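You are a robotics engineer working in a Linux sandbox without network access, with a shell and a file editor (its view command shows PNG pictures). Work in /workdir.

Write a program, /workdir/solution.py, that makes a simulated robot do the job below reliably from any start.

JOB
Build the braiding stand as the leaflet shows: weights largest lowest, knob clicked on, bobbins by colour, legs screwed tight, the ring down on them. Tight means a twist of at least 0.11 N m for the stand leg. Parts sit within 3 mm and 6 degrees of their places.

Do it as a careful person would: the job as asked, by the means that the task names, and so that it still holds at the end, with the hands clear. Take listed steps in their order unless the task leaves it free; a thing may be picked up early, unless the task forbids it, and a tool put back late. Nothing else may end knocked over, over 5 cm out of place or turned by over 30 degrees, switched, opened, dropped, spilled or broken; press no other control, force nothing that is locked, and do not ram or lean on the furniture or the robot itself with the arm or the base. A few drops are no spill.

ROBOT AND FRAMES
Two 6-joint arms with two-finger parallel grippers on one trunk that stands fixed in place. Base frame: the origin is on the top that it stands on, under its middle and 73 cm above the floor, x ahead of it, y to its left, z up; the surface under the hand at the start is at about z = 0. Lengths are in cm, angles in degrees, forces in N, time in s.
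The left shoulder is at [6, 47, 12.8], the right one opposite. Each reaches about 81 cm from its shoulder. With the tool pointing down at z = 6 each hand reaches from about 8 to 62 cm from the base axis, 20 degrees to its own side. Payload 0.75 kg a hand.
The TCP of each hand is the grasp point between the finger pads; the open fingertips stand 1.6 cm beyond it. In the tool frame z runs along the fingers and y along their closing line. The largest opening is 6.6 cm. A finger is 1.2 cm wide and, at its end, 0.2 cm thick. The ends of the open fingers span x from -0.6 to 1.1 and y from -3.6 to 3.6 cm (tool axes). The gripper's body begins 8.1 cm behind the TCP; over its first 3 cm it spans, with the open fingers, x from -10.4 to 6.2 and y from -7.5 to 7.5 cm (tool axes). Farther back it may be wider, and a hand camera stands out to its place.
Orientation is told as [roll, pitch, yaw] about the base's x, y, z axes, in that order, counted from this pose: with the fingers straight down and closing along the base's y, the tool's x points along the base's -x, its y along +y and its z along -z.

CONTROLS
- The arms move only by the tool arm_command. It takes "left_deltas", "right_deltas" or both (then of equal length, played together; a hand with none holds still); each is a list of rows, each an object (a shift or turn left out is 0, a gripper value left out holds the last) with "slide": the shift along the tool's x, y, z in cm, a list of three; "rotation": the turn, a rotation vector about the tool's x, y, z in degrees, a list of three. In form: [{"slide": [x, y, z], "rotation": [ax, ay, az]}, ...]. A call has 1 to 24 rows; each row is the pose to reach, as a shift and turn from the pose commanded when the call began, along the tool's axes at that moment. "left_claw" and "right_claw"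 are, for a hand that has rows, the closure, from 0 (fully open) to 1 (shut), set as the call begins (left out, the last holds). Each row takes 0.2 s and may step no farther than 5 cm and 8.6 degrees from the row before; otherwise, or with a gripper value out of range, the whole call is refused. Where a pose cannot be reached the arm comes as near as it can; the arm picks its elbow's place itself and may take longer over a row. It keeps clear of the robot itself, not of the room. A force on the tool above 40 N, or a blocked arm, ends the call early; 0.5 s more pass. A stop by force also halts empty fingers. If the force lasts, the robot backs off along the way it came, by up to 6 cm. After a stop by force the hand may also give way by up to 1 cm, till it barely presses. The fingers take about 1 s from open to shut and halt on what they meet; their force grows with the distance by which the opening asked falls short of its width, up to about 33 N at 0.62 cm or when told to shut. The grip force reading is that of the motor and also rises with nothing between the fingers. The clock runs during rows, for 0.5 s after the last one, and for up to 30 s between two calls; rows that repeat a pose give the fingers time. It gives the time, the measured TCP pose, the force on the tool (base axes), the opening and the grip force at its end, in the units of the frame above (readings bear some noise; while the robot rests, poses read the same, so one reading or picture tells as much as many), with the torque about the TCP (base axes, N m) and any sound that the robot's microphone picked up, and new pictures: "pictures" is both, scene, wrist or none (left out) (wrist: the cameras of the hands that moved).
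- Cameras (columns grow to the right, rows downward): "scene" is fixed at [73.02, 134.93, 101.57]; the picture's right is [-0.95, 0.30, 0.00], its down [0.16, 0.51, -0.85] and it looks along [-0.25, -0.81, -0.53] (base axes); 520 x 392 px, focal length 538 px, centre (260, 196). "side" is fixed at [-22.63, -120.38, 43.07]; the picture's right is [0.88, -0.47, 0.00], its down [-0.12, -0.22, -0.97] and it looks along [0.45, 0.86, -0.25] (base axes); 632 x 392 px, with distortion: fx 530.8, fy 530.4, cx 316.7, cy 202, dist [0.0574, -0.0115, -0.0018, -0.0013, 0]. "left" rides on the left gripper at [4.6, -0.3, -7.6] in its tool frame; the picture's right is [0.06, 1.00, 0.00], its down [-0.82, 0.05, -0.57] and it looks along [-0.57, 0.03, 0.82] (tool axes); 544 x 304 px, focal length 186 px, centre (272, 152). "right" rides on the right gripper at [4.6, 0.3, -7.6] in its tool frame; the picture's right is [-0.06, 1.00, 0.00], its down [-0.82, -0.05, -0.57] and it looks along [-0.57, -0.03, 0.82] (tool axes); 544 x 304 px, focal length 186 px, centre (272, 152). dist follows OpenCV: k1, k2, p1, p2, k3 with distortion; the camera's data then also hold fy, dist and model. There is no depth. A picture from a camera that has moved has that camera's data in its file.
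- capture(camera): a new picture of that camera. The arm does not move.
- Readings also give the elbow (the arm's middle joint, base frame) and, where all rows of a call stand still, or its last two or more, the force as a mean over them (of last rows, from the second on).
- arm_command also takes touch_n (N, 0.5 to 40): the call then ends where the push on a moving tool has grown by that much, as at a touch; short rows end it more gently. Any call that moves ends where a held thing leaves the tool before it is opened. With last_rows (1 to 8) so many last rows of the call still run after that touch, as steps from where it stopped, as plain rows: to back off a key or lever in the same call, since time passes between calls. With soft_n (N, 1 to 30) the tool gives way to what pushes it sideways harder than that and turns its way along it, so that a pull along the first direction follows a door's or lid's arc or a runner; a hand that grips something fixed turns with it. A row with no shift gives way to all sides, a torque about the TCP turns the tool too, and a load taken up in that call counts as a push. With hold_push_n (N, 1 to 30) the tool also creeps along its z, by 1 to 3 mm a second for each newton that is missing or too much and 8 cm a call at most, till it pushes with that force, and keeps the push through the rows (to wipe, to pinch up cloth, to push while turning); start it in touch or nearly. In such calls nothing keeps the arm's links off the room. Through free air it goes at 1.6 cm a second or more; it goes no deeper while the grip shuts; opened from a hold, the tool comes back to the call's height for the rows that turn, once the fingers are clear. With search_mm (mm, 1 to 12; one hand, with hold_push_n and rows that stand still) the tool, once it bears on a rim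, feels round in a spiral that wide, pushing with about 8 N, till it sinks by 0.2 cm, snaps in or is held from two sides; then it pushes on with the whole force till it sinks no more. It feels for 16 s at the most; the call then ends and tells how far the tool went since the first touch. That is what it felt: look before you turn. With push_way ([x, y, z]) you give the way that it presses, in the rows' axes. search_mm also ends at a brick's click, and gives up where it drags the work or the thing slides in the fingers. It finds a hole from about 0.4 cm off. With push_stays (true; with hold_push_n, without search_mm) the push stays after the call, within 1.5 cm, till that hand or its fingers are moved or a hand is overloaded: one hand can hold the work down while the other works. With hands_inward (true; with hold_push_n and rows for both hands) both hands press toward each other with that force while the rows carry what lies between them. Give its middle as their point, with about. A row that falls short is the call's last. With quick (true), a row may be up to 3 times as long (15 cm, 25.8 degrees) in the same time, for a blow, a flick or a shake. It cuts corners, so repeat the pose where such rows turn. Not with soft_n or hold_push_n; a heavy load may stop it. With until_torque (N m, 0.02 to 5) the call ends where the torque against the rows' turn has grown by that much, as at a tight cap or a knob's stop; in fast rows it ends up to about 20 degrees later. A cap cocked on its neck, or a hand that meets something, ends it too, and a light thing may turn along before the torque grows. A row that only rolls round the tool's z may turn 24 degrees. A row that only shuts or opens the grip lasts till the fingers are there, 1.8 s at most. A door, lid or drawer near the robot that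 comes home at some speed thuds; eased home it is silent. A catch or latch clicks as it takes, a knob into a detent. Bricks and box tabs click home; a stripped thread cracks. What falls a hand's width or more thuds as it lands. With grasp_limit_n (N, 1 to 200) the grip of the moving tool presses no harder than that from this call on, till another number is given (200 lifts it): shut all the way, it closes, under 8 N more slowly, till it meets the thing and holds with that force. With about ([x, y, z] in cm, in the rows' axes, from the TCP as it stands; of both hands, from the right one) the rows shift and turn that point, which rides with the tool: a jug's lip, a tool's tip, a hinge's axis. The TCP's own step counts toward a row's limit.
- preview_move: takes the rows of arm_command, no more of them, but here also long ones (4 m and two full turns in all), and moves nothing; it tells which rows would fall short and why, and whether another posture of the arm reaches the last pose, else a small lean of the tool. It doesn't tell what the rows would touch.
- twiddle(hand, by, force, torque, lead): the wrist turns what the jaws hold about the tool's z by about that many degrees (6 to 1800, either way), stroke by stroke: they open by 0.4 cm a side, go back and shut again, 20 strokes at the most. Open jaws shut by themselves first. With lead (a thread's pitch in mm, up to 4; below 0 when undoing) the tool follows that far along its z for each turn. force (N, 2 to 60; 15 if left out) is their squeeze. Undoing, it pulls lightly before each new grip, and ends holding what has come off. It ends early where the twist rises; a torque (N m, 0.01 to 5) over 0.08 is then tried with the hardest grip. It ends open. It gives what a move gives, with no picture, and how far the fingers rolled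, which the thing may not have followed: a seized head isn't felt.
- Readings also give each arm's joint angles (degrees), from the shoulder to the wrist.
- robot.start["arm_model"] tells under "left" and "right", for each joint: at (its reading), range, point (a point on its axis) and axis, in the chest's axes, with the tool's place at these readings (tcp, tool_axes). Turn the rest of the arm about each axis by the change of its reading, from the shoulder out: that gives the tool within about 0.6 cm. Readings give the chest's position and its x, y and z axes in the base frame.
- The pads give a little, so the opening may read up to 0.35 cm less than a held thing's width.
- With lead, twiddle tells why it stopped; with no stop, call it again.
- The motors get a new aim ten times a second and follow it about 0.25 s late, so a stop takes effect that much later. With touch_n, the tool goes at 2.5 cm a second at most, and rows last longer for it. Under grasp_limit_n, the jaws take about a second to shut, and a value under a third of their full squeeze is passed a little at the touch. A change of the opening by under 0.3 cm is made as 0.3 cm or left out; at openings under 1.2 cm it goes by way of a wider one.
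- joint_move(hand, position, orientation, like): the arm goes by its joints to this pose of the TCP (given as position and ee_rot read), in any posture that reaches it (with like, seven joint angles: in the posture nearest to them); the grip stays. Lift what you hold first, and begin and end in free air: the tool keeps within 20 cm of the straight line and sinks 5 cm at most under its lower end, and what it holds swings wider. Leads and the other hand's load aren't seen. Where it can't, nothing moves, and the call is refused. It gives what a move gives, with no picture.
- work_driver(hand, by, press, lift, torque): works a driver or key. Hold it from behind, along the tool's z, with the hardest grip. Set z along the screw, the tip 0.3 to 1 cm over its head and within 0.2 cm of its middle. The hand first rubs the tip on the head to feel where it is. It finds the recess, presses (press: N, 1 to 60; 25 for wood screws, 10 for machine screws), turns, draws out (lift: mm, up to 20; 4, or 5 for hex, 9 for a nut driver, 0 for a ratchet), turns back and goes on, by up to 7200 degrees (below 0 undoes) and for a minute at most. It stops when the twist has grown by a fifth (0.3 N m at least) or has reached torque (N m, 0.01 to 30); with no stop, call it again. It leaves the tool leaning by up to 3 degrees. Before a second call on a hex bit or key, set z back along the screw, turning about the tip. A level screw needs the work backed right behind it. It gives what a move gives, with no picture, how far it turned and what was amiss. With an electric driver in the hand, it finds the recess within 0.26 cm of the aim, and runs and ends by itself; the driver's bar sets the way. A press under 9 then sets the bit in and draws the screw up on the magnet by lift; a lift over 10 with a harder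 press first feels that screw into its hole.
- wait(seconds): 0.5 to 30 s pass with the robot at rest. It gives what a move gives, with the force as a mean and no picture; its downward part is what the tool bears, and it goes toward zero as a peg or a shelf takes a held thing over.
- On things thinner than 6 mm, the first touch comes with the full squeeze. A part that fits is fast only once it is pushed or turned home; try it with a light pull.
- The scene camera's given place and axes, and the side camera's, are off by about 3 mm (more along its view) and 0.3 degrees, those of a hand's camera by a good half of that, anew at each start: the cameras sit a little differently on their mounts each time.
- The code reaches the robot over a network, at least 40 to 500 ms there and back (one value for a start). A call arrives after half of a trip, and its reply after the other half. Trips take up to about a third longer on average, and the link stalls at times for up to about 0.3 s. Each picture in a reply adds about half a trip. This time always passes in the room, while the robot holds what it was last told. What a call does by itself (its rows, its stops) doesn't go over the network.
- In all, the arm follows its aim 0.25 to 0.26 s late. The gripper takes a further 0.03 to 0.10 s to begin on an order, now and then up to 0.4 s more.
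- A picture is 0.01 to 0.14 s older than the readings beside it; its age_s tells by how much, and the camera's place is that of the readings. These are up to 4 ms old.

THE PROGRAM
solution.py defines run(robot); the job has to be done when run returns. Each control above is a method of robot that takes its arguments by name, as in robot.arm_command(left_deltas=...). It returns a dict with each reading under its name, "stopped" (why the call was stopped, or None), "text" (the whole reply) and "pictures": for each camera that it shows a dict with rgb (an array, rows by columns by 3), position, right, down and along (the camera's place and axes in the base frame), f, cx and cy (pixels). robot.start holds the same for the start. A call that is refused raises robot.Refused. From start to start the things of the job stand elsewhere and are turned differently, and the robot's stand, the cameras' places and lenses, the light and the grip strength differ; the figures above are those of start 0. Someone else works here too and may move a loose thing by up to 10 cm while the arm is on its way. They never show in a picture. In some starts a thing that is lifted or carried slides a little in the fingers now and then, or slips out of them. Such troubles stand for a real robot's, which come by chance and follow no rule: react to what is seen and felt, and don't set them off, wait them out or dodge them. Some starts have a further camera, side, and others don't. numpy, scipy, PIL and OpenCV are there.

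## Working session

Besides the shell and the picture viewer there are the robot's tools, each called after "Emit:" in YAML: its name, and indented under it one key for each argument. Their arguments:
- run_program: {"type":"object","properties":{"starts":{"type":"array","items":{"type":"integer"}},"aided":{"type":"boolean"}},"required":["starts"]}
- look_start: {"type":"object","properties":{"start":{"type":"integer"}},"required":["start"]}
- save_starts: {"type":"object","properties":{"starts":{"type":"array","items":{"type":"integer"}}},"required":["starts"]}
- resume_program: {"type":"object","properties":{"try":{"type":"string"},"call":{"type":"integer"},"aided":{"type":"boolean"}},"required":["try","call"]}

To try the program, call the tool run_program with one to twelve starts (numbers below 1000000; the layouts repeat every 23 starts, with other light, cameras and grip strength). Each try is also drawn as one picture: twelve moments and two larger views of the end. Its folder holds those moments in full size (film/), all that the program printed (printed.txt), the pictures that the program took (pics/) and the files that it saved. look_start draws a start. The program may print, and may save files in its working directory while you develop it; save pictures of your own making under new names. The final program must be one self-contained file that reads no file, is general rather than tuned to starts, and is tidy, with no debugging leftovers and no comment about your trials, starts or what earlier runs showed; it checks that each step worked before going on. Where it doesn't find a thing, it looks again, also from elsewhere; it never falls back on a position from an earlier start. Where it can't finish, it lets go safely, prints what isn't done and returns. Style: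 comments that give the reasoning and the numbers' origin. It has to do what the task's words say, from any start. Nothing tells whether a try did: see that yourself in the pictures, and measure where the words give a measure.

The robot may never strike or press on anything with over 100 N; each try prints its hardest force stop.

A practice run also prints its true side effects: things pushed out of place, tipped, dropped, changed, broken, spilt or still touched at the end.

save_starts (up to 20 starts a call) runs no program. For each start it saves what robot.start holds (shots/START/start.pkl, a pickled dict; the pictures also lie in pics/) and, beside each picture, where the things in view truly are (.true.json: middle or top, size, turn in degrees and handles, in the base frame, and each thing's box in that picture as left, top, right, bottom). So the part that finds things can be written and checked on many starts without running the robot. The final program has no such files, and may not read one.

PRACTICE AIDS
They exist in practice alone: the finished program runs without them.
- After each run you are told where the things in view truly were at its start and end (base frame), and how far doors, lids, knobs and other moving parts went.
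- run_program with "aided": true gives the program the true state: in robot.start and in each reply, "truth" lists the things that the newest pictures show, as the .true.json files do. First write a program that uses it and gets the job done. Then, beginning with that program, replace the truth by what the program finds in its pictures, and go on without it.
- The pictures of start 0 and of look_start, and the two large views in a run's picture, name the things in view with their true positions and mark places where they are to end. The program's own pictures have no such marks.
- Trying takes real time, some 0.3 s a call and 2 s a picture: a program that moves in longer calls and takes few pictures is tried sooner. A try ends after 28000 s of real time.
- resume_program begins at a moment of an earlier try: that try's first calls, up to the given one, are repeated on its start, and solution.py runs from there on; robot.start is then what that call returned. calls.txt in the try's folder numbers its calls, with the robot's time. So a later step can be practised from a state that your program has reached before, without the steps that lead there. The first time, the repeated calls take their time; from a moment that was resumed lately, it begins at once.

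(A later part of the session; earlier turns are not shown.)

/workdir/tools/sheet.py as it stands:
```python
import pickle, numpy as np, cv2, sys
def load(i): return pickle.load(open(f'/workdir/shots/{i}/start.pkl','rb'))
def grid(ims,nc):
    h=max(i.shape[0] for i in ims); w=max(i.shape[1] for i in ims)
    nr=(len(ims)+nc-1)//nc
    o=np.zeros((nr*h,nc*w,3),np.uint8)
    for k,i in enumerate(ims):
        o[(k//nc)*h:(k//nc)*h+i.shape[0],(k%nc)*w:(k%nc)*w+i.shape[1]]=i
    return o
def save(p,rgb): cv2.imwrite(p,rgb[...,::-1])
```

View /workdir/view/scene_a.png

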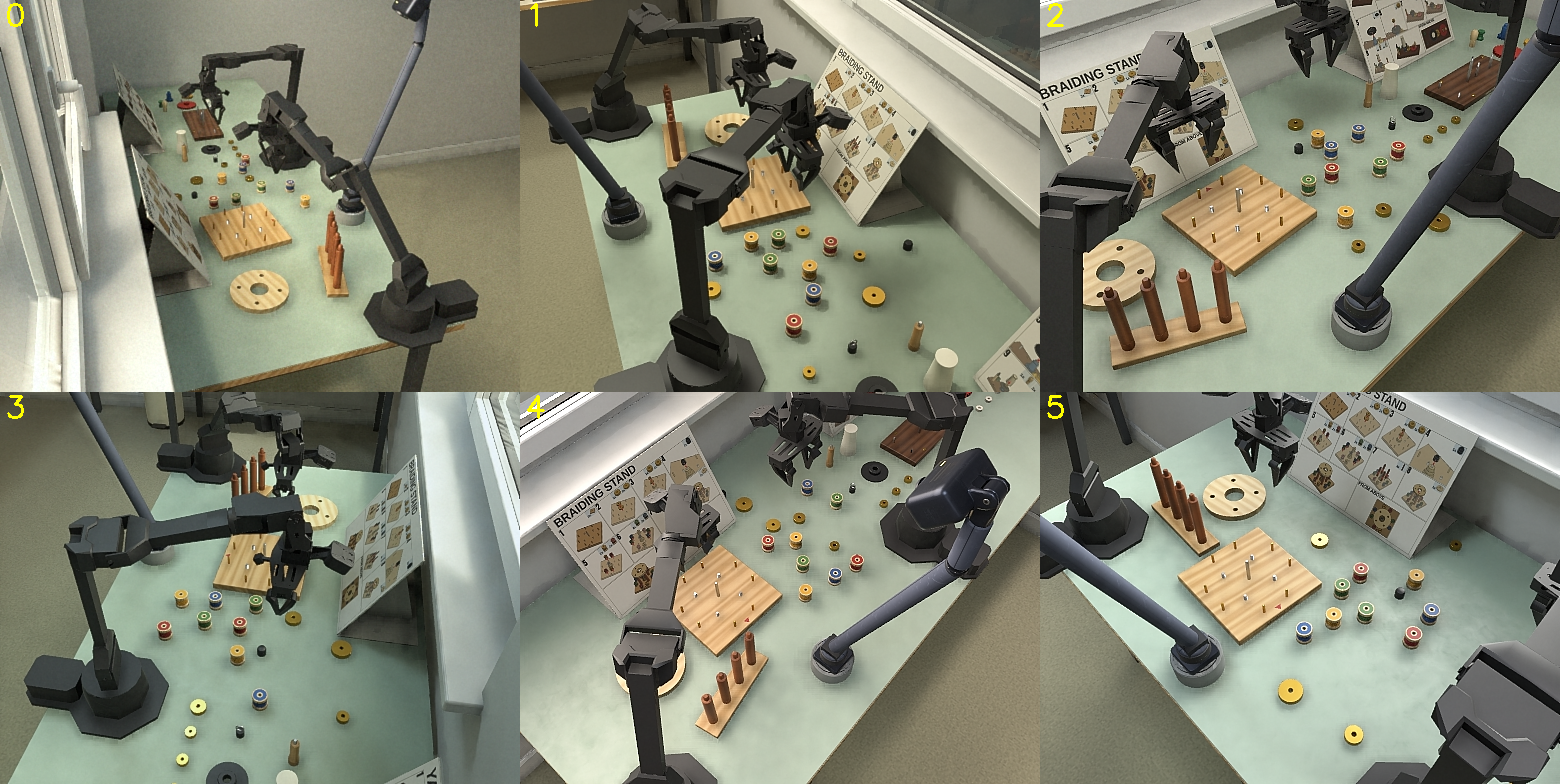

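View /workdir/view/scene_b.png

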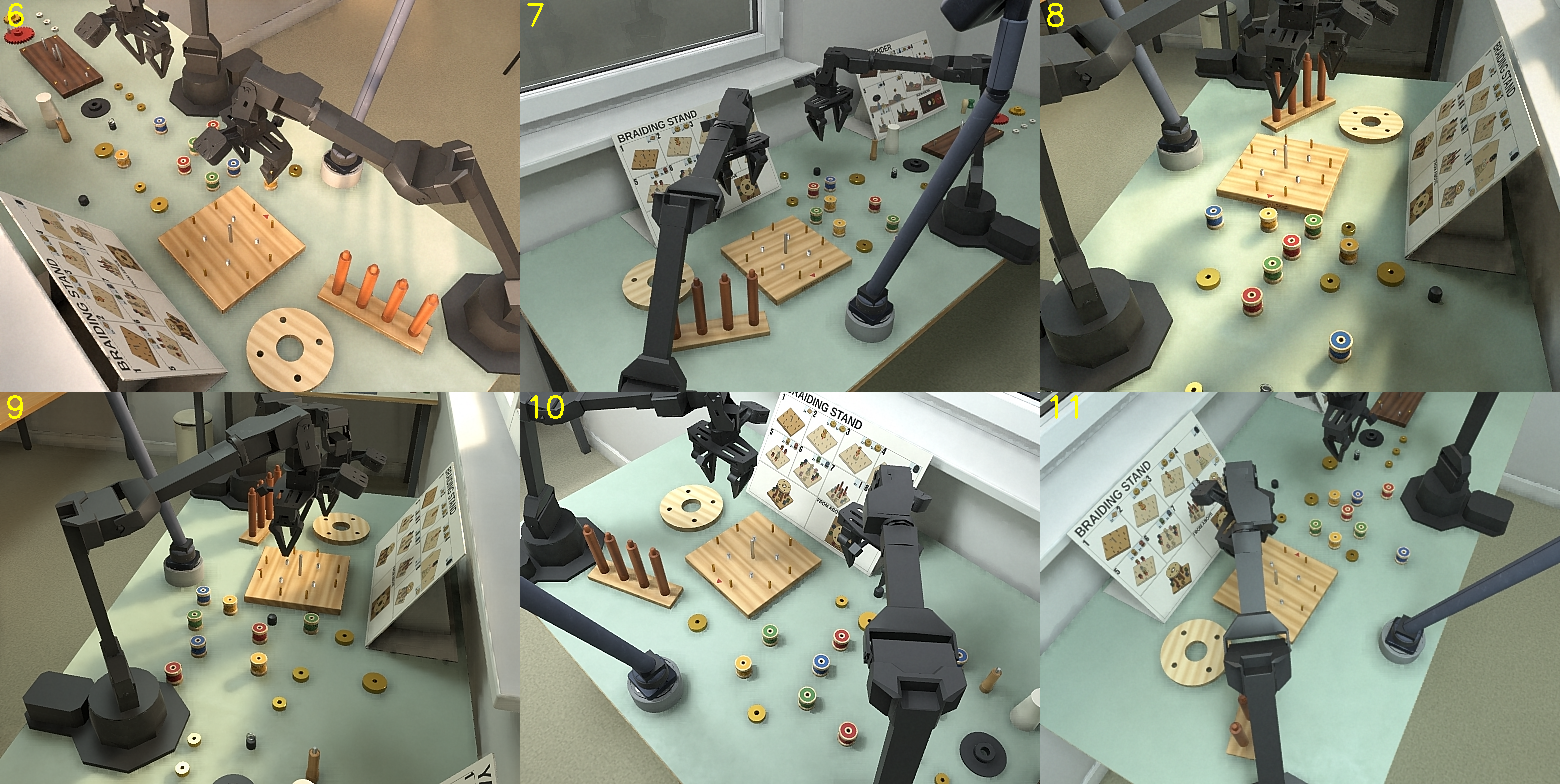

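```bash
cd /workdir; python3 -c "
import json,glob
for i in range(23):
    T={}
    th=json.load(open(f'shots/{i}/pics/000_scene.true.json'))['things']
    print(i, len(th))
    for t in th:
        if 'bobbin' in t['name']: continue
        print('   ',t['name'],t['centre'],t['size'],t['yaw'], [k for k in t if k not in ('name','centre','size','yaw','tilt','foot_top_z','box')] or '')
    print('    bob',[t['centre'][:2] for t in th if 'bobbin' in t['name']])
" | head -150
```

```text
0 16
    braiding stand base [36.2, -2.0, 4.1] [23.0, 23.0, 8.2] -83.0 
    largest counterweight [44.3, -38.5, 0.6] [4.8, 4.8, 1.2] -36.0 
    large counterweight [53.6, -28.7, 0.6] [4.1, 4.1, 1.2] -22.0 
    small counterweight [25.0, -34.1, 0.6] [3.4, 3.4, 1.2] -127.0 
    smallest counterweight [31.5, -47.4, 0.6] [2.7, 2.7, 1.2] 113.0 
    top ring [39.9, 26.7, 0.8] [16.1, 16.1, 1.6] -68.0 
    weight knob [47.3, -27.9, 1.1] [2.2, 2.2, 2.2] -88.0 
    stand leg [19.1, 31.9, 8.7] [2.2, 2.2, 14.5] -105.0 
    bob [[42.1, -19.8], [23.2, -46.2], [11.7, -11.2], [35.5, -34.9], [25.9, -40.5], [13.2, -22.5], [23.3, -25.1], [34.1, -19.7]]
1 16
    braiding stand base [32.8, -0.6, 4.1] [23.0, 23.0, 8.2] -93.0 
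    largest counterweight [44.3, -42.6, 0.6] [4.8, 4.8, 1.2] -160.0 
    large counterweight [13.1, -27.7, 0.6] [4.1, 4.1, 1.2] 28.0 
    small counterweight [38.6, -19.0, 0.6] [3.4, 3.4, 1.2] 79.0 
    smallest counterweight [47.3, -31.1, 0.6] [2.7, 2.7, 1.2] 140.0 
    top ring [37.0, 28.4, 0.8] [16.1, 16.1, 1.6] -105.0 
    weight knob [59.1, -32.8, 1.1] [2.2, 2.2, 2.2] 48.0 
    stand leg [20.6, 35.6, 8.7] [2.2, 2.2, 14.5] -100.0 
    bob [[41.9, -26.9], [25.3, -43.6], [25.7, -18.6], [34.3, -31.7], [32.3, -38.0], [16.1, -21.1], [27.2, -26.5], [31.8, -20.1]]
2 16
    braiding stand base [35.1, -2.4, 4.1] [23.0, 23.0, 8.2] 92.0 
    largest counterweight [5.1, -30.7, 0.6] [4.8, 4.8, 1.2] -91.0 
    large counterweight [51.9, -34.9, 0.6] [4.1, 4.1, 1.2] 3.0 
    small counterweight [15.4, -25.4, 0.6] [3.4, 3.4, 1.2] 128.0 
    smallest counterweight [12.2, -13.6, 0.6] [2.7, 2.7, 1.2] -14.0 
    top ring [39.7, 24.7, 0.8] [16.1, 16.1, 1.6] -92.0 
    weight knob [43.4, -27.7, 1.1] [2.2, 2.2, 2.2] -95.0 
    stand leg [23.4, 30.7, 8.7] [2.2, 2.2, 14.5] -115.0 
    bob [[30.5, -25.5], [25.4, -43.0], [18.7, -17.0], [42.1, -33.0], [36.7, -41.9], [36.5, -31.7], [24.3, -35.0], [31.2, -18.8]]
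3 16
    braiding stand base [30.7, -0.1, 4.1] [23.0, 23.0, 8.2] -92.0 
    largest counterweight [53.1, -26.5, 0.6] [4.8, 4.8, 1.2] 79.0 
    large counterweight [40.8, -18.6, 0.6] [4.1, 4.1, 1.2] -25.0 
    small counterweight [24.0, -47.4, 0.6] [3.4, 3.4, 1.2] -61.0 
    smallest counterweight [54.5, -44.7, 0.6] [2.7, 2.7, 1.2] -135.0 
    top ring [40.8, 25.9, 0.8] [16.1, 16.1, 1.6] -70.0 
    weight knob [34.9, -30.2, 1.1] [2.2, 2.2, 2.2] -19.0 
    stand leg [24.1, 34.9, 8.7] [2.2, 2.2, 14.5] -109.0 
    bob [[28.6, -24.5], [11.2, -28.7], [12.3, -17.8], [29.7, -33.2], [36.7, -44.1], [20.9, -17.0], [19.8, -24.1], [31.1, -16.6]]
4 16
    braiding stand base [32.5, 4.8, 4.1] [23.0, 23.0, 8.2] -92.0 
    largest counterweight [49.0, -22.3, 0.6] [4.8, 4.8, 1.2] -76.0 
    large counterweight [37.7, -22.1, 0.6] [4.1, 4.1, 1.2] -8.0 
    small counterweight [33.9, -28.8, 0.6] [3.4, 3.4, 1.2] -128.0 
    smallest counterweight [20.5, -27.6, 0.6] [2.7, 2.7, 1.2] -175.0 
    top ring [31.7, 28.5, 0.8] [16.1, 16.1, 1.6] -89.0 
    weight knob [56.1, -20.9, 1.1] [2.2, 2.2, 2.2] -65.0 
    stand leg [11.3, 28.2, 8.7] [2.2, 2.2, 14.5] -79.0 
    bob [[34.0, -15.8], [12.2, -26.2], [16.5, -10.4], [29.0, -21.4], [38.8, -38.2], [13.9, -19.2], [29.3, -39.7], [22.7, -16.8]]
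5 16
    braiding stand base [20.4, 8.6, 4.1] [23.0, 23.0, 8.2] -3.0 
    largest counterweight [8.8, -16.9, 0.6] [4.8, 4.8, 1.2] -161.0 
    large counterweight [40.7, 6.6, 0.6] [4.1, 4.1, 1.2] -98.0 
    small counterweight [11.1, -30.9, 0.6] [3.4, 3.4, 1.2] -91.0 
    smallest counterweight [62.9, -17.0, 0.6] [2.7, 2.7, 1.2] 141.0 
    top ring [36.0, 32.9, 0.8] [16.1, 16.1, 1.6] -82.0 
    weight knob [41.9, -16.8, 1.1] [2.2, 2.2, 2.2] -86.0 
    stand leg [21.2, 41.8, 8.7] [2.2, 2.2, 14.5] -94.0 
    bob [[39.4, -7.4], [34.2, -25.9], [26.1, -11.6], [46.7, -17.1], [41.5, -25.0], [19.3, -9.9], [32.0, -15.3], [33.1, -7.6]]
6 16
    braiding stand base [34.0, -1.0, 4.1] [23.0, 23.0, 8.2] -90.0 
    largest counterweight [40.3, -45.5, 0.6] [4.8, 4.8, 1.2] 36.0 
    large counterweight [39.6, -20.9, 0.6] [4.1, 4.1, 1.2] -101.0 
    small counterweight [8.1, -7.7, 0.6] [3.4, 3.4, 1.2] -25.0 
    smallest counterweight [40.1, -28.5, 0.6] [2.7, 2.7, 1.2] 21.0 
    top ring [40.5, 24.4, 0.8] [16.1, 16.1, 1.6] -75.0 
    weight knob [52.3, -33.6, 1.1] [2.2, 2.2, 2.2] 116.0 
    stand leg [20.7, 37.6, 8.7] [2.2, 2.2, 14.5] -74.0 
    bob [[28.4, -26.4], [15.0, -31.9], [15.7, -8.5], [38.7, -38.3], [24.7, -42.5], [19.7, -17.6], [22.3, -30.0], [26.4, -17.6]]
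7 16
    braiding stand base [27.4, -1.3, 4.1] [23.0, 23.0, 8.2] -94.0 
    largest counterweight [40.1, -42.1, 0.6] [4.8, 4.8, 1.2] 117.0 
    large counterweight [17.5, -19.1, 0.6] [4.1, 4.1, 1.2] 176.0 
    small counterweight [44.3, -19.3, 0.6] [3.4, 3.4, 1.2] 150.0 
    smallest counterweight [56.3, -27.2, 0.6] [2.7, 2.7, 1.2] -14.0 
    top ring [40.2, 26.5, 0.8] [16.1, 16.1, 1.6] -89.0 
    weight knob [50.9, -35.9, 1.1] [2.2, 2.2, 2.2] -98.0 
    stand leg [23.6, 32.6, 8.7] [2.2, 2.2, 14.5] -119.0 
    bob [[43.0, -26.4], [26.6, -33.9], [25.8, -18.7], [35.1, -25.0], [42.2, -32.5], [11.2, -24.9], [17.8, -30.4], [33.7, -18.1]]
8 16
    braiding stand base [25.3, -1.6, 4.1] [23.0, 23.0, 8.2] -6.0 
    largest counterweight [49.5, -26.5, 0.6] [4.8, 4.8, 1.2] -89.0 
    large counterweight [18.9, -33.8, 0.6] [4.1, 4.1, 1.2] -27.0 
    small counterweight [39.5, -30.5, 0.6] [3.4, 3.4, 1.2] -82.0 
    smallest counterweight [40.9, -16.6, 0.6] [2.7, 2.7, 1.2] -179.0 
    top ring [41.8, 22.9, 0.8] [16.1, 16.1, 1.6] -175.0 
    weight knob [56.9, -29.8, 1.1] [2.2, 2.2, 2.2] 84.0 
    stand leg [27.4, 32.4, 8.7] [2.2, 2.2, 14.5] -125.0 
    bob [[31.5, -24.7], [28.0, -37.9], [25.7, -18.5], [41.8, -23.7], [42.9, -43.3], [15.2, -19.8], [29.5, -30.7], [34.4, -18.7]]
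9 16
    braiding stand base [29.0, 4.0, 4.1] [23.0, 23.0, 8.2] -90.0 
    largest counterweight [49.4, -27.3, 0.6] [4.8, 4.8, 1.2] -169.0 
    large counterweight [42.2, -15.1, 0.6] [4.1, 4.1, 1.2] -98.0 
    small counterweight [34.7, -28.3, 0.6] [3.4, 3.4, 1.2] -112.0 
    smallest counterweight [32.0, -36.9, 0.6] [2.7, 2.7, 1.2] -114.0 
    top ring [36.4, 31.7, 0.8] [16.1, 16.1, 1.6] -76.0 
    weight knob [25.6, -13.1, 1.1] [2.2, 2.2, 2.2] 171.0 
    stand leg [16.3, 37.1, 8.7] [2.2, 2.2, 14.5] -103.0 
    bob [[24.1, -19.4], [10.2, -35.0], [15.2, -11.3], [26.1, -28.6], [12.4, -26.3], [8.1, -9.2], [9.0, -18.2], [34.5, -13.6]]
10 16
    braiding stand base [35.7, 10.2, 4.1] [23.0, 23.0, 8.2] -92.0 
    largest counterweight [41.5, -20.0, 0.6] [4.8, 4.8, 1.2] -153.0 
    large counterweight [15.4, 6.2, 0.6] [4.1, 4.1, 1.2] 108.0 
    small counterweight [9.9, -17.8, 0.6] [3.4, 3.4, 1.2] -87.0 
    smallest counterweight [41.5, -12.2, 0.6] [2.7, 2.7, 1.2] 47.0 
    top ring [37.4, 35.0, 0.8] [16.1, 16.1, 1.6] -76.0 
    weight knob [49.4, -16.6, 1.1] [2.2, 2.2, 2.2] -125.0 
    stand leg [9.4, 32.4, 8.7] [2.2, 2.2, 14.5] -69.0 
    bob [[33.1, -19.0], [18.5, -32.8], [14.6, -9.2], [38.8, -29.7], [46.1, -38.7], [25.7, -20.0], [18.5, -22.8], [23.6, -7.7]]
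11 16
    braiding stand base [33.2, -0.1, 4.1] [23.0, 23.0, 8.2] -3.0 
    largest counterweight [40.2, -45.9, 0.6] [4.8, 4.8, 1.2] 83.0 
    large counterweight [38.6, -30.3, 0.6] [4.1, 4.1, 1.2] 19.0 
    small counterweight [20.2, -17.7, 0.6] [3.4, 3.4, 1.2] -89.0 
    smallest counterweight [42.8, -20.1, 0.6] [2.7, 2.7, 1.2] -76.0 
    top ring [41.0, 24.0, 0.8] [16.1, 16.1, 1.6] -70.0 
    weight knob [50.7, -30.3, 1.1] [2.2, 2.2, 2.2] -151.0 
    stand leg [21.0, 36.0, 8.7] [2.2, 2.2, 14.5] -74.0 
    bob [[27.1, -29.3], [20.1, -42.1], [26.0, -19.1], [32.5, -32.5], [26.8, -35.7], [8.3, -22.9], [21.3, -25.4], [32.6, -20.6]]
12 16
    braiding stand base [32.7, -0.4, 4.1] [23.0, 23.0, 8.2] -88.0 
    largest counterweight [7.3, -17.1, 0.6] [4.8, 4.8, 1.2] 65.0 
    large counterweight [23.5, -22.6, 0.6] [4.1, 4.1, 1.2] -168.0 
    small counterweight [43.0, -43.3, 0.6] [3.4, 3.4, 1.2] 73.0 
    smallest counterweight [42.4, -18.1, 0.6] [2.7, 2.7, 1.2] 19.0 
    top ring [41.1, 28.0, 0.8] [16.1, 16.1, 1.6] -75.0 
    weight knob [57.4, -28.0, 1.1] [2.2, 2.2, 2.2] 4.0 
    stand leg [25.6, 36.7, 8.7] [2.2, 2.2, 14.5] -97.0 
    bob [[41.2, -25.0], [22.8, -43.3], [13.9, -5.6], [31.4, -24.3], [31.0, -39.4], [25.7, -33.3], [18.9, -37.9], [33.6, -16.5]]
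13 16
    braiding stand base [35.2, 9.2, 4.1] [23.0, 23.0, 8.2] -89.0 
    largest counterweight [41.7, -28.7, 0.6] [4.8, 4.8, 1.2] -106.0 
    large counterweight [6.6, -23.6, 0.6] [4.1, 4.1, 1.2] 114.0 
    small counterweight [49.2, -24.0, 0.6] [3.4, 3.4, 1.2] -118.0 
    smallest counterweight [44.4, -9.5, 0.6] [2.7, 2.7, 1.2] -161.0 
    top ring [40.4, 36.0, 0.8] [16.1, 16.1, 1.6] -83.0 
    weight knob [54.5, -29.7, 1.1] [2.2, 2.2, 2.2] -100.0 
    stand leg [10.7, 32.8, 8.7] [2.2, 2.2, 14.5] -74.0 
    bob [[51.6, -17.0], [13.7, -29.6], [11.2, 2.8], [28.1, -27.6], [43.2, -39.6], [34.0, -20.0], [12.4, -17.3], [29.8, -10.8]]
14 16
    braiding stand base [32.7, 10.0, 4.1] [23.0, 23.0, 8.2] -88.0 
    largest counterweight [9.4, -17.1, 0.6] [4.8, 4.8, 1.2] 8.0 
    large counterweight [60.2, -24.2, 0.6] [4.1, 4.1, 1.2] 103.0 
    small counterweight [44.0, -10.4, 0.6] [3.4, 3.4, 1.2] -32.0 
    smallest counterweight [25.2, -33.7, 0.6] [2.7, 2.7, 1.2] -46.0 
    top ring [37.4, 34.6, 0.8] [16.1, 16.1, 1.6] -74.0 
    weight knob [50.5, -17.8, 1.1] [2.2, 2.2, 2.2] 118.0 
    stand leg [22.2, 43.2, 8.7] [2.2, 2.2, 14.5] -73.0 
    bob [[24.9, -12.1], [18.5, -27.0], [9.8, -1.0], [33.4, -14.9], [45.1, -29.6], [19.5, -18.8], [32.3, -27.6], [22.1, -6.4]]
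```

Emit:
look_start:
  start: 5

```text
time: 0.0
left_position: [32.23, 14.38, 21.76]
left_ee_rot: [0.7, 0.5, -0.2]
left_contact_force: [-0.2, -0.2, -0.4]
left_torque: [-0.05, -0.03, 0.03]
left_grip_width: 6.6
left_gripper_force: 0.1
left_joint angles: [51.2, 12.3, 0.0, 76.1, 0.0, 92.6, 51.0]
left_elbow: [13.59, 37.48, 40.91]
right_position: [39.56, -46.93, 21.22]
right_ee_rot: [-0.1, 0.9, 0.1]
right_contact_force: [-0.3, 0.5, 0.3]
right_torque: [-0.01, 0.01, 0.0]
right_grip_width: 6.6
right_gripper_force: 0.0
right_joint angles: [0.2, -3.9, 0.0, 97.6, -0.1, 87.2, 0.1]
right_elbow: [9.89, -47.01, 43.1]
chest position: [-0.01, -0.0, 12.79]
chest axes: [[1.0, 0.0, 0.0], [0.0, 1.0, 0.0], [0.0, 0.0, 1.0]]
pictures: runs/003_start5/pics/000_scene.png, runs/003_start5/pics/000_right.png, runs/003_start5/pics/000_left.png, runs/003_start5/pics/000_side.png
```

```bash
cd /workdir; python3 -c "
import sys; sys.path.insert(0,'tools')
from sheet import *
ims=[cv2.resize(cv2.imread(f'runs/003_start5/pics/000_{c}.png')[...,::-1],None,fx=1.4,fy=1.4,interpolation=cv2.INTER_CUBIC) for c in ['scene','side','left','right']]
save('view/a.png',grid(ims,2))
"; python3 -c "
import json,glob
for i in range(15,23):
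    th=json.load(open(f'shots/{i}/pics/000_scene.true.json'))['things']
    print(i,[(t['name'].split()[0][:8],t['centre'][:2],t['yaw']) for t in th if 'bobbin' not in t['name']])
    print('    bob',[t['centre'][:2] for t in th if 'bobbin' in t['name']])
"
```

```text
15 [('braiding', [34.4, -1.4], -90.0), ('largest', [6.5, -21.5], -148.0), ('large', [42.1, -20.4], -100.0), ('small', [50.4, -30.9], 35.0), ('smallest', [22.9, -48.4], 41.0), ('top', [40.8, 27.6], 1.0), ('weight', [41.5, -36.8], -78.0), ('stand', [12.7, 29.7], -93.0)]
    bob [[29.0, -25.0], [19.5, -35.7], [13.6, -9.5], [37.9, -28.3], [32.2, -38.9], [17.3, -22.7], [26.2, -32.9], [30.5, -18.5]]
16 [('braiding', [29.0, -1.4], 85.0), ('largest', [42.7, -32.3], -86.0), ('large', [19.9, -46.9], 70.0), ('small', [43.2, -18.8], -121.0), ('smallest', [41.4, -46.2], 90.0), ('top', [41.1, 26.4], -88.0), ('weight', [36.3, -40.5], -92.0), ('stand', [23.0, 37.8], -99.0)]
    bob [[31.9, -24.5], [27.0, -42.4], [21.1, -20.2], [32.4, -34.4], [35.4, -46.7], [3.8, -17.0], [19.4, -32.8], [32.3, -18.2]]
17 [('braiding', [26.4, 5.1], -84.0), ('largest', [8.9, -26.1], 110.0), ('large', [59.7, -25.0], 150.0), ('small', [41.1, -23.9], 81.0), ('smallest', [8.6, -9.3], 102.0), ('top', [40.4, 32.0], -99.0), ('weight', [50.2, -31.7], 179.0), ('stand', [25.9, 40.8], -92.0)]
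    bob [[35.1, -21.0], [19.5, -36.3], [17.5, -14.4], [46.2, -17.7], [46.8, -43.1], [28.2, -16.9], [35.1, -30.3], [38.7, -11.9]]
18 [('braiding', [27.8, -1.8], 89.0), ('largest', [46.2, -48.2], -165.0), ('large', [53.6, -33.1], 147.0), ('small', [15.6, -34.1], 124.0), ('smallest', [47.4, -24.5], 44.0), ('top', [36.7, 23.9], -64.0), ('weight', [60.5, -27.0], 160.0), ('stand', [15.9, 33.8], -80.0)]
    bob [[42.2, -18.9], [19.0, -41.2], [17.5, -19.0], [37.3, -34.3], [26.2, -43.3], [26.7, -20.7], [29.4, -32.7], [45.6, -8.1]]
19 [('braiding', [36.9, -0.7], -84.0), ('largest', [48.3, -43.9], 176.0), ('large', [11.7, -2.5], 30.0), ('small', [47.9, -23.9], 167.0), ('smallest', [40.1, -44.6], 72.0), ('top', [40.1, 31.3], 107.0), ('weight', [56.4, -30.9], 13.0), ('stand', [24.4, 33.5], -109.0)]
    bob [[38.8, -25.6], [23.2, -37.8], [14.9, -10.6], [21.7, -24.3], [37.1, -35.2], [12.3, -26.1], [30.8, -35.4], [30.9, -20.0]]
20 [('braiding', [33.4, -2.1], -93.0), ('largest', [45.3, -25.5], -155.0), ('large', [40.6, -43.9], 169.0), ('small', [59.7, -38.5], 4.0), ('smallest', [26.4, -36.7], 99.0), ('top', [37.0, 25.7], -41.0), ('weight', [43.4, -38.1], -87.0), ('stand', [11.1, 32.4], -69.0)]
    bob [[41.1, -18.2], [20.3, -45.0], [17.1, -10.0], [30.5, -26.4], [37.0, -37.7], [13.8, -23.9], [5.5, -28.1], [35.1, -18.9]]
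21 [('braiding', [24.4, -1.3], 7.0), ('largest', [28.1, -45.6], 88.0), ('large', [39.4, -46.4], 158.0), ('small', [54.0, -39.8], -139.0), ('smallest', [46.5, -12.5], -87.0), ('top', [37.6, 29.5], -55.0), ('weight', [48.2, -34.4], -102.0), ('stand', [7.7, 30.7], -51.0)]
    bob [[35.6, -18.6], [24.8, -37.6], [14.5, -19.1], [45.4, -21.2], [36.2, -31.5], [29.1, -26.9], [7.4, -29.7], [28.4, -20.4]]
22 [('braiding', [34.0, -1.0], -90.0), ('largest', [42.9, -37.3], 45.0), ('large', [5.4, -15.7], 160.0), ('small', [12.9, -19.7], 38.0), ('smallest', [11.5, -4.6], -26.0), ('top', [46.9, 26.5], -50.0), ('weight', [40.6, -23.8], 56.0), ('stand', [16.9, 32.2], -80.0)]
    bob [[30.9, -26.2], [16.5, -32.8], [18.0, -5.0], [32.4, -31.5], [28.4, -39.9], [28.5, -19.4], [22.9, -27.5], [42.6, -17.3]]
```

View /workdir/view/a.png

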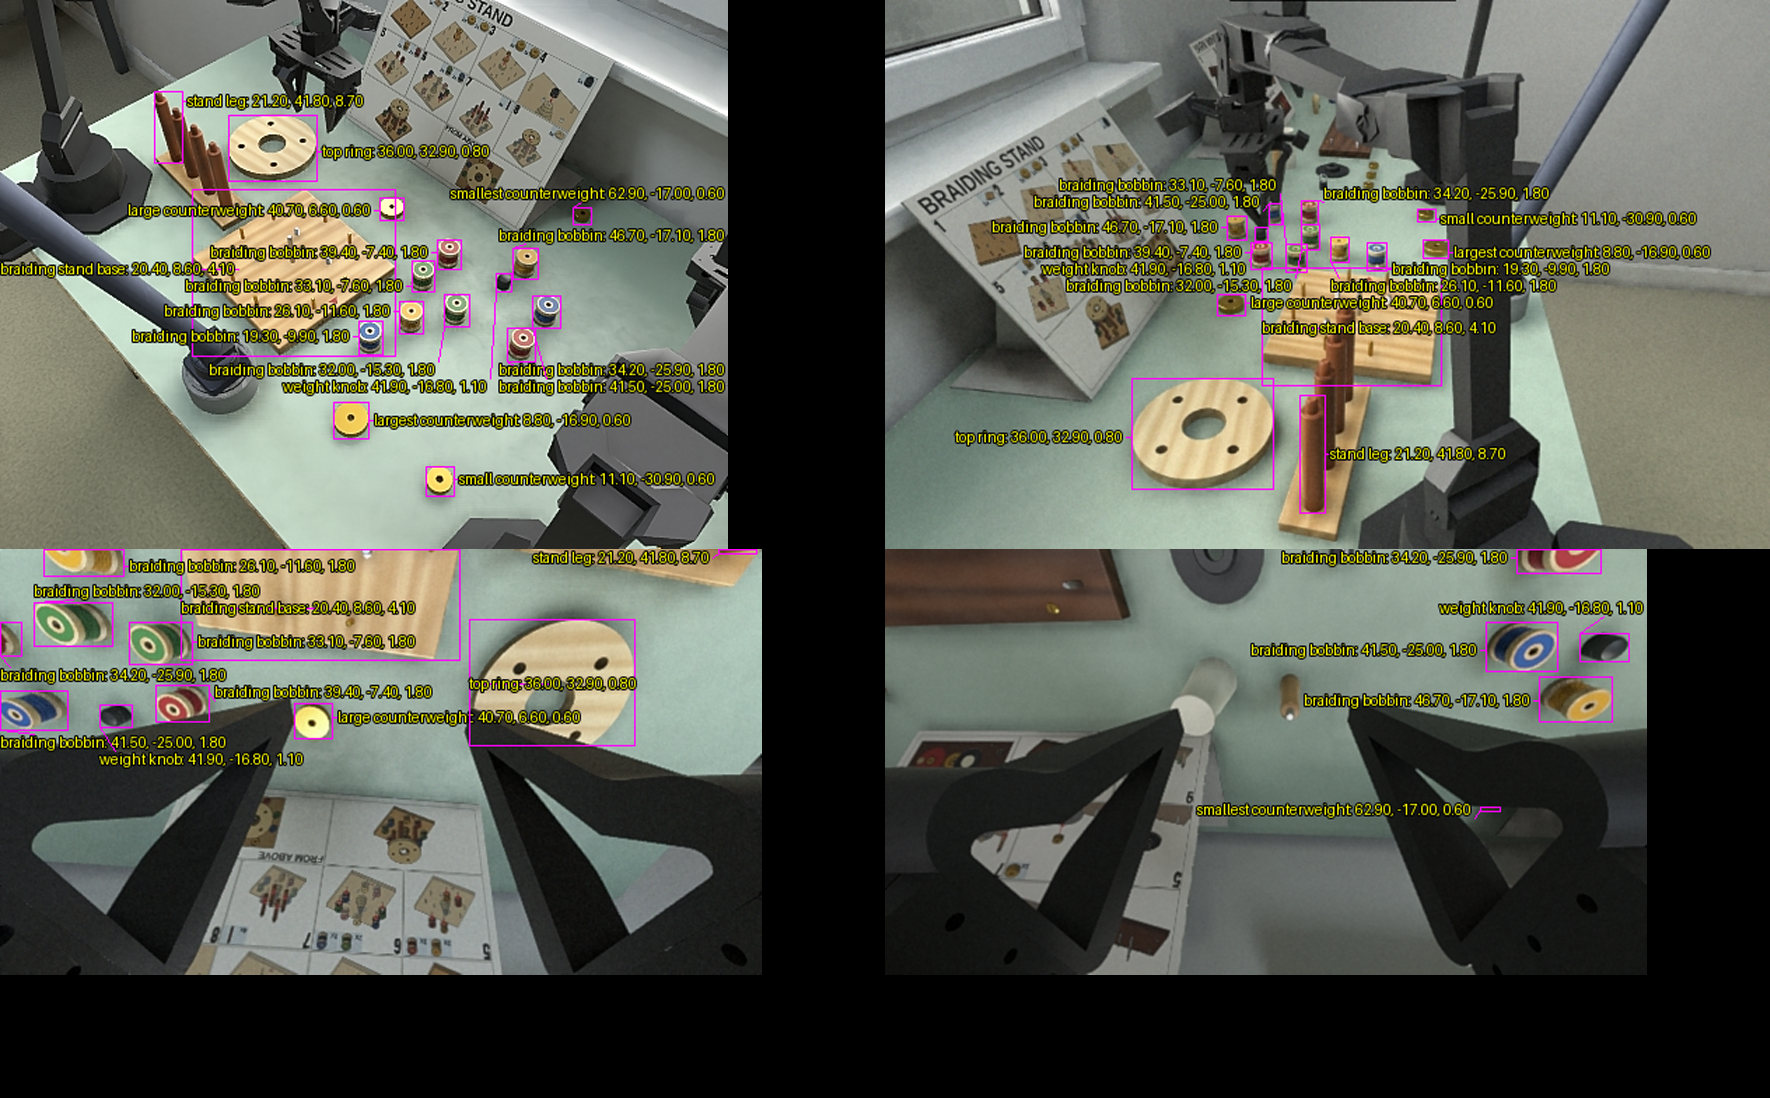

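```bash
cd /workdir; mkdir -p exp; cat > exp/lib0.py <<'E'
import numpy as np, cv2, pickle, time
from scipy.spatial.transform import Rotation as Rot
R0 = np.diag([-1., 1., -1.])
def rot_of(rpy): return Rot.from_euler('xyz', rpy, degrees=True).as_matrix() @ R0
def rpy_of(R): return Rot.from_matrix(R @ R0).as_euler('xyz', degrees=True)
def rv(R): return Rot.from_matrix(R).as_rotvec(degrees=True)
def mat(v): return Rot.from_rotvec(v, degrees=True).as_matrix()
LOG=[]
class Arm:
    def __init__(s, robot, side):
        s.robot=robot; s.side=side; s.take(robot.start); s.pc=s.p.copy(); s.Rc=s.R.copy()
    def take(s, r):
        s.r=r; s.p=np.array(r[s.side+'_position']); s.R=rot_of(r[s.side+'_ee_rot']); s.F=np.array(r[s.side+'_contact_force']); s.w=r[s.side+'_grip_width']
        s.q=np.array(r[s.side+'_joint angles'])
    def go(s, p=None, R=None, claw=None, step=3., astep=6., hold=0, **kw):
        p=s.pc if p is None else np.array(p,float); R=s.Rc if R is None else R
        d=s.Rc.T@(p-s.pc); a=rv(s.Rc.T@R)
        n=int(max(1,np.ceil(np.linalg.norm(d)/step),np.ceil(np.linalg.norm(a)/astep)))
        if n+hold>24:
            s.go((s.pc+p)/2, s.Rc@mat(a/2), claw, step, astep); return s.go(p,R,None,step,astep,hold,**kw)
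        rows=[{'slide':(d*k/n).tolist(),'rotation':(a*k/n).tolist()} for k in list(range(1,n+1))+[n]*hold]
        args={s.side+'_deltas':rows}
        if claw is not None: args[s.side+'_claw']=claw
        r=s.robot.arm_command(**args,**kw); s.take(r); s.pc=p.copy(); s.Rc=R.copy()
        if r['stopped']: print('STOPPED',r['stopped'])
        return r
    def show(s,tag=''):
        print(tag,s.side,'t',s.r['time'],'cmd',np.round(s.pc,2),np.round(rpy_of(s.Rc),1),'err',np.round(s.p-s.pc,2),np.round(rv(s.R@s.Rc.T),1),'F',s.F,'w',s.w,'q',s.q)
    def snap(s,tag=''):
        r=s.robot.capture(camera=s.side)
        r['tag']=tag; r['side']=s.side; LOG.append(r); return r
def dump(name='log.pkl'): pickle.dump(LOG,open(name,'wb'))
E
cat > exp/e1.py <<'E'
def run(robot):
    L=Arm(robot,'left'); Rr=Arm(robot,'right')
    r=L.go([30,10,25],rot_of([0,-20,0])); print(r['text']); L.show()
    for y in (13,4,-4,-12):
        A=L if y>0 else Rr
        if y==-4:
            L.go([30,25,30],rot_of([0,0,0]))
            Rr.go([30,-10,25],rot_of([0,-20,0]))
        for (x,z) in ((46,9),(51,16),(56,23)):
            A.go([x,y,z+3],rot_of([0,-50,0])); A.show(); r=A.snap('leaf')
        A.go([46,y,20]); 
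    print(r['text'], r.keys())
    Rr.go([36,-10,20],rot_of([0,-20,30]))
    for p,o in (([36,-6,18],[0,0,56]),([33,-9,10],[0,0,56]),([36,-2,14],[0,-10,56]),([33,-9,7],[0,-30,56])):
        Rr.go(p,rot_of(o)); Rr.show(); Rr.snap('base')
    dump()
E
cat exp/lib0.py exp/e1.py > solution.py
```

```text
(no output)
```

Emit:
run_program:
  starts: [0]
  aided: true

```text
start 0: the program ran to its end; ended at 46 s after 40 calls; force stops 0; side effects: none; picture: runs/004_start0/film.png
truly, at the start (base frame, cm): braiding stand base middle [36.2, -2.0, 4.1], turned -83.0 degrees; largest counterweight middle [44.3, -38.5, 0.6], turned -36.0 degrees; large counterweight middle [53.6, -28.7, 0.6], turned -22.0 degrees; small counterweight middle [25.0, -34.1, 0.6], turned -127.0 degrees; smallest counterweight middle [31.5, -47.4, 0.6], turned 113.0 degrees; braiding bobbin middle [42.1, -19.8, 1.8], turned -119.0 degrees; braiding bobbin middle [23.2, -46.2, 1.8], turned -7.0 degrees; braiding bobbin middle [11.7, -11.2, 1.8], turned 109.0 degrees; braiding bobbin middle [35.5, -34.9, 1.8], turned -150.0 degrees; braiding bobbin middle [25.9, -40.5, 1.8], turned 104.0 degrees; braiding bobbin middle [13.2, -22.5, 1.8], turned -109.0 degrees; braiding bobbin middle [23.3, -25.1, 1.8], turned 32.0 degrees; braiding bobbin middle [34.1, -19.7, 1.8], turned -63.0 degrees; top ring middle [39.9, 26.7, 0.8], turned -68.0 degrees; weight knob middle [47.3, -27.9, 1.1], turned -88.0 degrees; stand leg middle [19.1, 31.9, 8.7], turned -105.0 degrees
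truly, at the end (base frame, cm): braiding stand base middle [36.2, -2.0, 4.1], turned -83.0 degrees; largest counterweight middle [44.3, -38.5, 0.6], turned -36.0 degrees; large counterweight middle [53.6, -28.7, 0.6], turned -22.0 degrees; small counterweight middle [25.0, -34.1, 0.6], turned -127.0 degrees; smallest counterweight middle [31.5, -47.4, 0.6], turned 113.0 degrees; braiding bobbin middle [42.1, -19.8, 1.8], turned -119.0 degrees; braiding bobbin middle [23.2, -46.2, 1.8], turned -7.0 degrees; braiding bobbin middle [11.7, -11.2, 1.8], turned 109.0 degrees; braiding bobbin middle [35.5, -34.9, 1.8], turned -150.0 degrees; braiding bobbin middle [25.9, -40.5, 1.8], turned 104.0 degrees; braiding bobbin middle [13.2, -22.5, 1.8], turned -109.0 degrees; braiding bobbin middle [23.3, -25.1, 1.8], turned 32.0 degrees; braiding bobbin middle [34.1, -19.7, 1.8], turned -63.0 degrees; top ring middle [39.9, 26.7, 0.8], turned -68.0 degrees; weight knob middle [47.3, -27.9, 1.1], turned -88.0 degrees; stand leg middle [19.1, 31.9, 8.7], turned -105.0 degrees
5.3 cmd [51. 13. 19.] [  0. -50.   0.] err [-0.1   0.05  0.22] [-0.6  0.2  0. ] F [-4.6  5.9 -1.3] w 6.6 q [ 48.8  19.8   0.   83.5 -48.1  50.   72.2]
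 left t 6.9 cmd [56. 13. 26.] [  0. -50.   0.] err [-0.03  0.11  0.15] [-0.6  0.3  0.1] F [-6.3  6.6 -3. ] w 6.6 q [ 44.2  26.    0.   60.4 -37.7  59.4  54. ]
 left t 10.5 cmd [46.  4. 12.] [  0. -50.   0.] err [-0.11  0.21  0.16] [-0.5  0.4 -0. ] F [-3.4  6.9  0.4] w 6.6 q [ 59.9  32.1   0.   77.2 -53.5  54.6  86.4]
 left t 12.2 cmd [51.  4. 19.] [  0. -50.   0.] err [-0.12  0.16  0.27] [-0.3 -0.  -0. ] F [-4.7  7.9 -1.6] w 6.6 q [ 55.3  35.    0.   58.5 -45.6  61.6  68.9]
 left t 13.9 cmd [56.  4. 26.] [  0. -50.   0.] err [-0.56  0.11 -0.39] [-0.2  0.1  0.1] F [-3.1  4.5 -1. ] w 6.6 q [ 51.4  51.4   0.   15.8 -37.4  79.   47.3]
 right t 24.0 cmd [46. -4. 12.] [  0. -50.   0.] err [-0.2  -0.39 -0.22] [-0.7  0.3  0.1] F [-4.3 -6.4 -0.6] w 6.6 q [ 60.1  32.4   0.   77.5 -54.1  55.1  86.4]
 right t 25.6 cmd [51. -4. 19.] [  0. -50.   0.] err [-0.07 -0.16 -0.19] [-0.8 -0.1  0.2] F [-5.6 -7.6 -2.1] w 6.6 q [ 55.4  35.5   0.   58.6 -46.2  61.6  68.8]
 right t 27.4 cmd [56. -4. 26.] [  0. -50.   0.] err [-0.6   0.25 -1.17] [-0.9  0.1  0.2] F [-3.9 -4.8  0.7] w 6.6 q [ 51.8  52.5   0.   15.3 -38.1  79.1  47. ]
 right t 30.9 cmd [ 46. -12.  12.] [  0. -50.   0.] err [-0.57  0.04 -1.65] [-1.3  0.5 -0.2] F [ 4.8  6.9 -1.5] w 6.6 q [ 55.6  22.3   0.   97.6 -60.8  46.9  93.9]
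 right t 32.6 cmd [ 51. -12.  19.] [  0. -50.   0.] err [-0.78 -0.25 -1.87] [-1.3  0.4  0.2] F [-1.7 -1.8 -2.6] w 6.6 q [ 50.3  21.7   0.   84.5 -50.4  50.2  74.9]
 right t 34.2 cmd [ 56. -12.  26.] [  0. -50.   0.] err [-0.76 -0.2  -1.03] [-0.6 -0.   0.2] F [-6.2 -5.7 -3.2] w 6.6 q [ 45.8  26.4   0.   62.1 -40.1  59.1  56.3]
taken dict_keys(['stopped', 'text', 'taken', 'truth', 'pictures', 'tag', 'side'])
 right t 40.4 cmd [36. -6. 18.] [ 0.  0. 56.] err [-0.4  -0.31 -0.92] [-0.5 -0.4 -0.4] F [-6.7 -7.8 -3. ] w 6.6 q [54.2 30.7  0.  56.5 -0.6 93.1 -1.5]
 right t 42.3 cmd [33. -9. 10.] [ 0.  0. 56.] err [-0.18 -0.31 -1.65] [-1.5  0.4 -0.1] F [ 5.2  7.2 -1.9] w 6.6 q [54.8 25.3  0.  82.3 -0.5 74.  -1. ]
 right t 43.9 cmd [36. -2. 14.] [ -0. -10.  56.] err [-0.42 -0.52 -1.04] [-0.8 -0.2 -0. ] F [-4.6 -6.3 -2.4] w 6.6 q [56.6 30.4  0.  65.3 -0.7 74.9  0.6]
 right t 45.8 cmd [33. -9.  7.] [  0. -30.  56.] err [-0.55 -0.28 -1.53] [-1.6  0.2  0.2] F [ 3.2  5.8 -2.1] w 6.6 q [ 5.500e+01  1.260e+01  0.000e+00  1.138e+02 -1.000e-01  2.510e+01
 -1.400e+00]
```

```bash
cd /workdir; ls runs/004_start0 runs/004_start0/pics | head -60; head -c 1800 runs/004_start0/printed.txt; echo; head -20 runs/004_start0/calls.txt; python3 -c "
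import sys; sys.path.insert(0,'tools')
from sheet import *
L=pickle.load(open('runs/004_start0/log.pkl','rb'))
print(L[0]['taken'], L[0]['text'])
ims=[list(r['pictures'].values())[0]['rgb'][::-1,::-1] for r in L if r['tag']=='leaf']
ims=[ims[i] for i in (2,5,8,11,1,4,7,10,0,3,6,9)]
save('view/a.png',grid(ims,4))
"
```

```text
runs/004_start0:
calls.txt
film
film.png
log.pkl
pics
printed.txt
solution.py

runs/004_start0/pics:
000_left.json
000_left.png
000_right.json
000_right.png
000_scene.json
000_scene.png
000_side.json
000_side.png
003_left.json
003_left.png
006_left.json
006_left.png
008_left.json
008_left.png
012_left.json
012_left.png
014_left.json
014_left.png
016_left.json
016_left.png
023_right.json
023_right.png
025_right.json
025_right.png
028_right.json
028_right.png
031_right.json
031_right.png
034_right.json
034_right.png
036_right.json
036_right.png
041_right.json
041_right.png
043_right.json
043_right.png
046_right.json
046_right.png
048_right.json
048_right.png
time: 1.5
left_position: [30.04, 9.94, 24.43]
left_ee_rot: [0.6, -19.1, -0.1]
left_contact_force: [3.4, -7.6, 2.6]
left_torque: [0.05, 0.11, 0.01]
left_grip_width: 6.6
left_gripper_force: 0.2
left_joint angles: [64.8, 10.3, 0.0, 75.8, -17.5, 86.3, 64.8]
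left_elbow: [10.81, 36.82, 41.3]
right_position: [36.23, -39.44, 24.62]
right_ee_rot: [-0.3, 0.8, 0.0]
right_contact_force: [-1.4, 0.2, -0.4]
right_torque: [0.01, -0.19, 0.01]
right_grip_width: 6.6
right_gripper_force: 0.1
right_joint angles: [14.1, -8.5, 0.0, 96.1, -0.1, 93.2, 14.0]
right_elbow: [7.4, -46.59, 43.4]
left joints allow a turn about the tool's z of: [240.0, -110.0]
chest position: [-0.01, -0.0, 12.79]
chest axes: [[1.0, 0.0, 0.0], [0.0, 1.0, 0.0], [0.0, 0.0, 1.0]]
 left t 1.5 cmd [30. 10. 25.] [  0. -20.   0.] err [ 0.04 -0.06 -0.57] [0.6 0.9 0.1] F [ 3.4 -7.6  2.6] w 6.6 q [ 64.8  10.3   0.   75.8 -17.5  86.3  64.8]
 left t 3.6 cmd [46. 13. 12.] [  0. -50.   0.] err [-0.09 -0.24  0.75] [-1.2  0.2  0.4] F [-0.3 -0.5  2.6] w 6.6 q [ 54.1  18.9   0.   98.2 -59.1  45.7  92. ]
 left t 5.3 cmd [51. 13. 19.] [  0. -50.   0.] err [-0.1   0.05  0.22] [-0.6  0.2  0. ] F [-4.6  5.9 -1.3] w 6.6 q [ 48.8  19.8   0.   83.5 -48.1  50.   72.2]
 left t 6.9 cmd [56. 13. 26.] [  0. -50.   0.] err [-0.03  0.11  0.15] [-0.6  0.3  0.1] F [-6.3  6.6 -3. ] w 6.6 q [ 44.2  26.    0.   60.4 -37.7  59.4  54. ]
 left t 10.5 cmd [46.  4. 12.] [  0. -50.   0.] err [-0.11  0.21  0.16] [-0.5  0.4 -0. ] F [-3.4  6.9  0.4] w 6.6 q [ 59.9  32.1   0.   77.2 -53.5  54.6  86.4]
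 left t 12.2 cmd [51.  4. 19.] [  0. -50.   0.] err [-0.12  0.16  0.27] [-0.3 -0.  -0. ] F [-4.7  7.9 -1.6] w 6.6 q [ 55.3  35.    0.   58.5 -45.6  61.6  68.9]
 left t 13.9 cmd [56.  4. 26.] [  0. -50.   0.] err [-0.56  0.11 -0.39] [-0.2  0.1  0.1] F [-3.1  4.5 -1. ] w 
1 1.5 s arm_command
2 3.6 s arm_command
3 3.8 s capture
4 5.3 s arm_command
5 5.5 s capture
6 6.9 s arm_command
7 7.2 s capture
8 8.8 s arm_command
9 10.5 s arm_command
10 10.7 s capture
11 12.2 s arm_command
12 12.4 s capture
13 13.9 s arm_command
14 14.1 s capture
15 16.0 s arm_command
16 18.7 s arm_command
17 21.7 s arm_command
18 24.0 s arm_command
19 24.2 s capture
20 25.6 s arm_command
 taken
```

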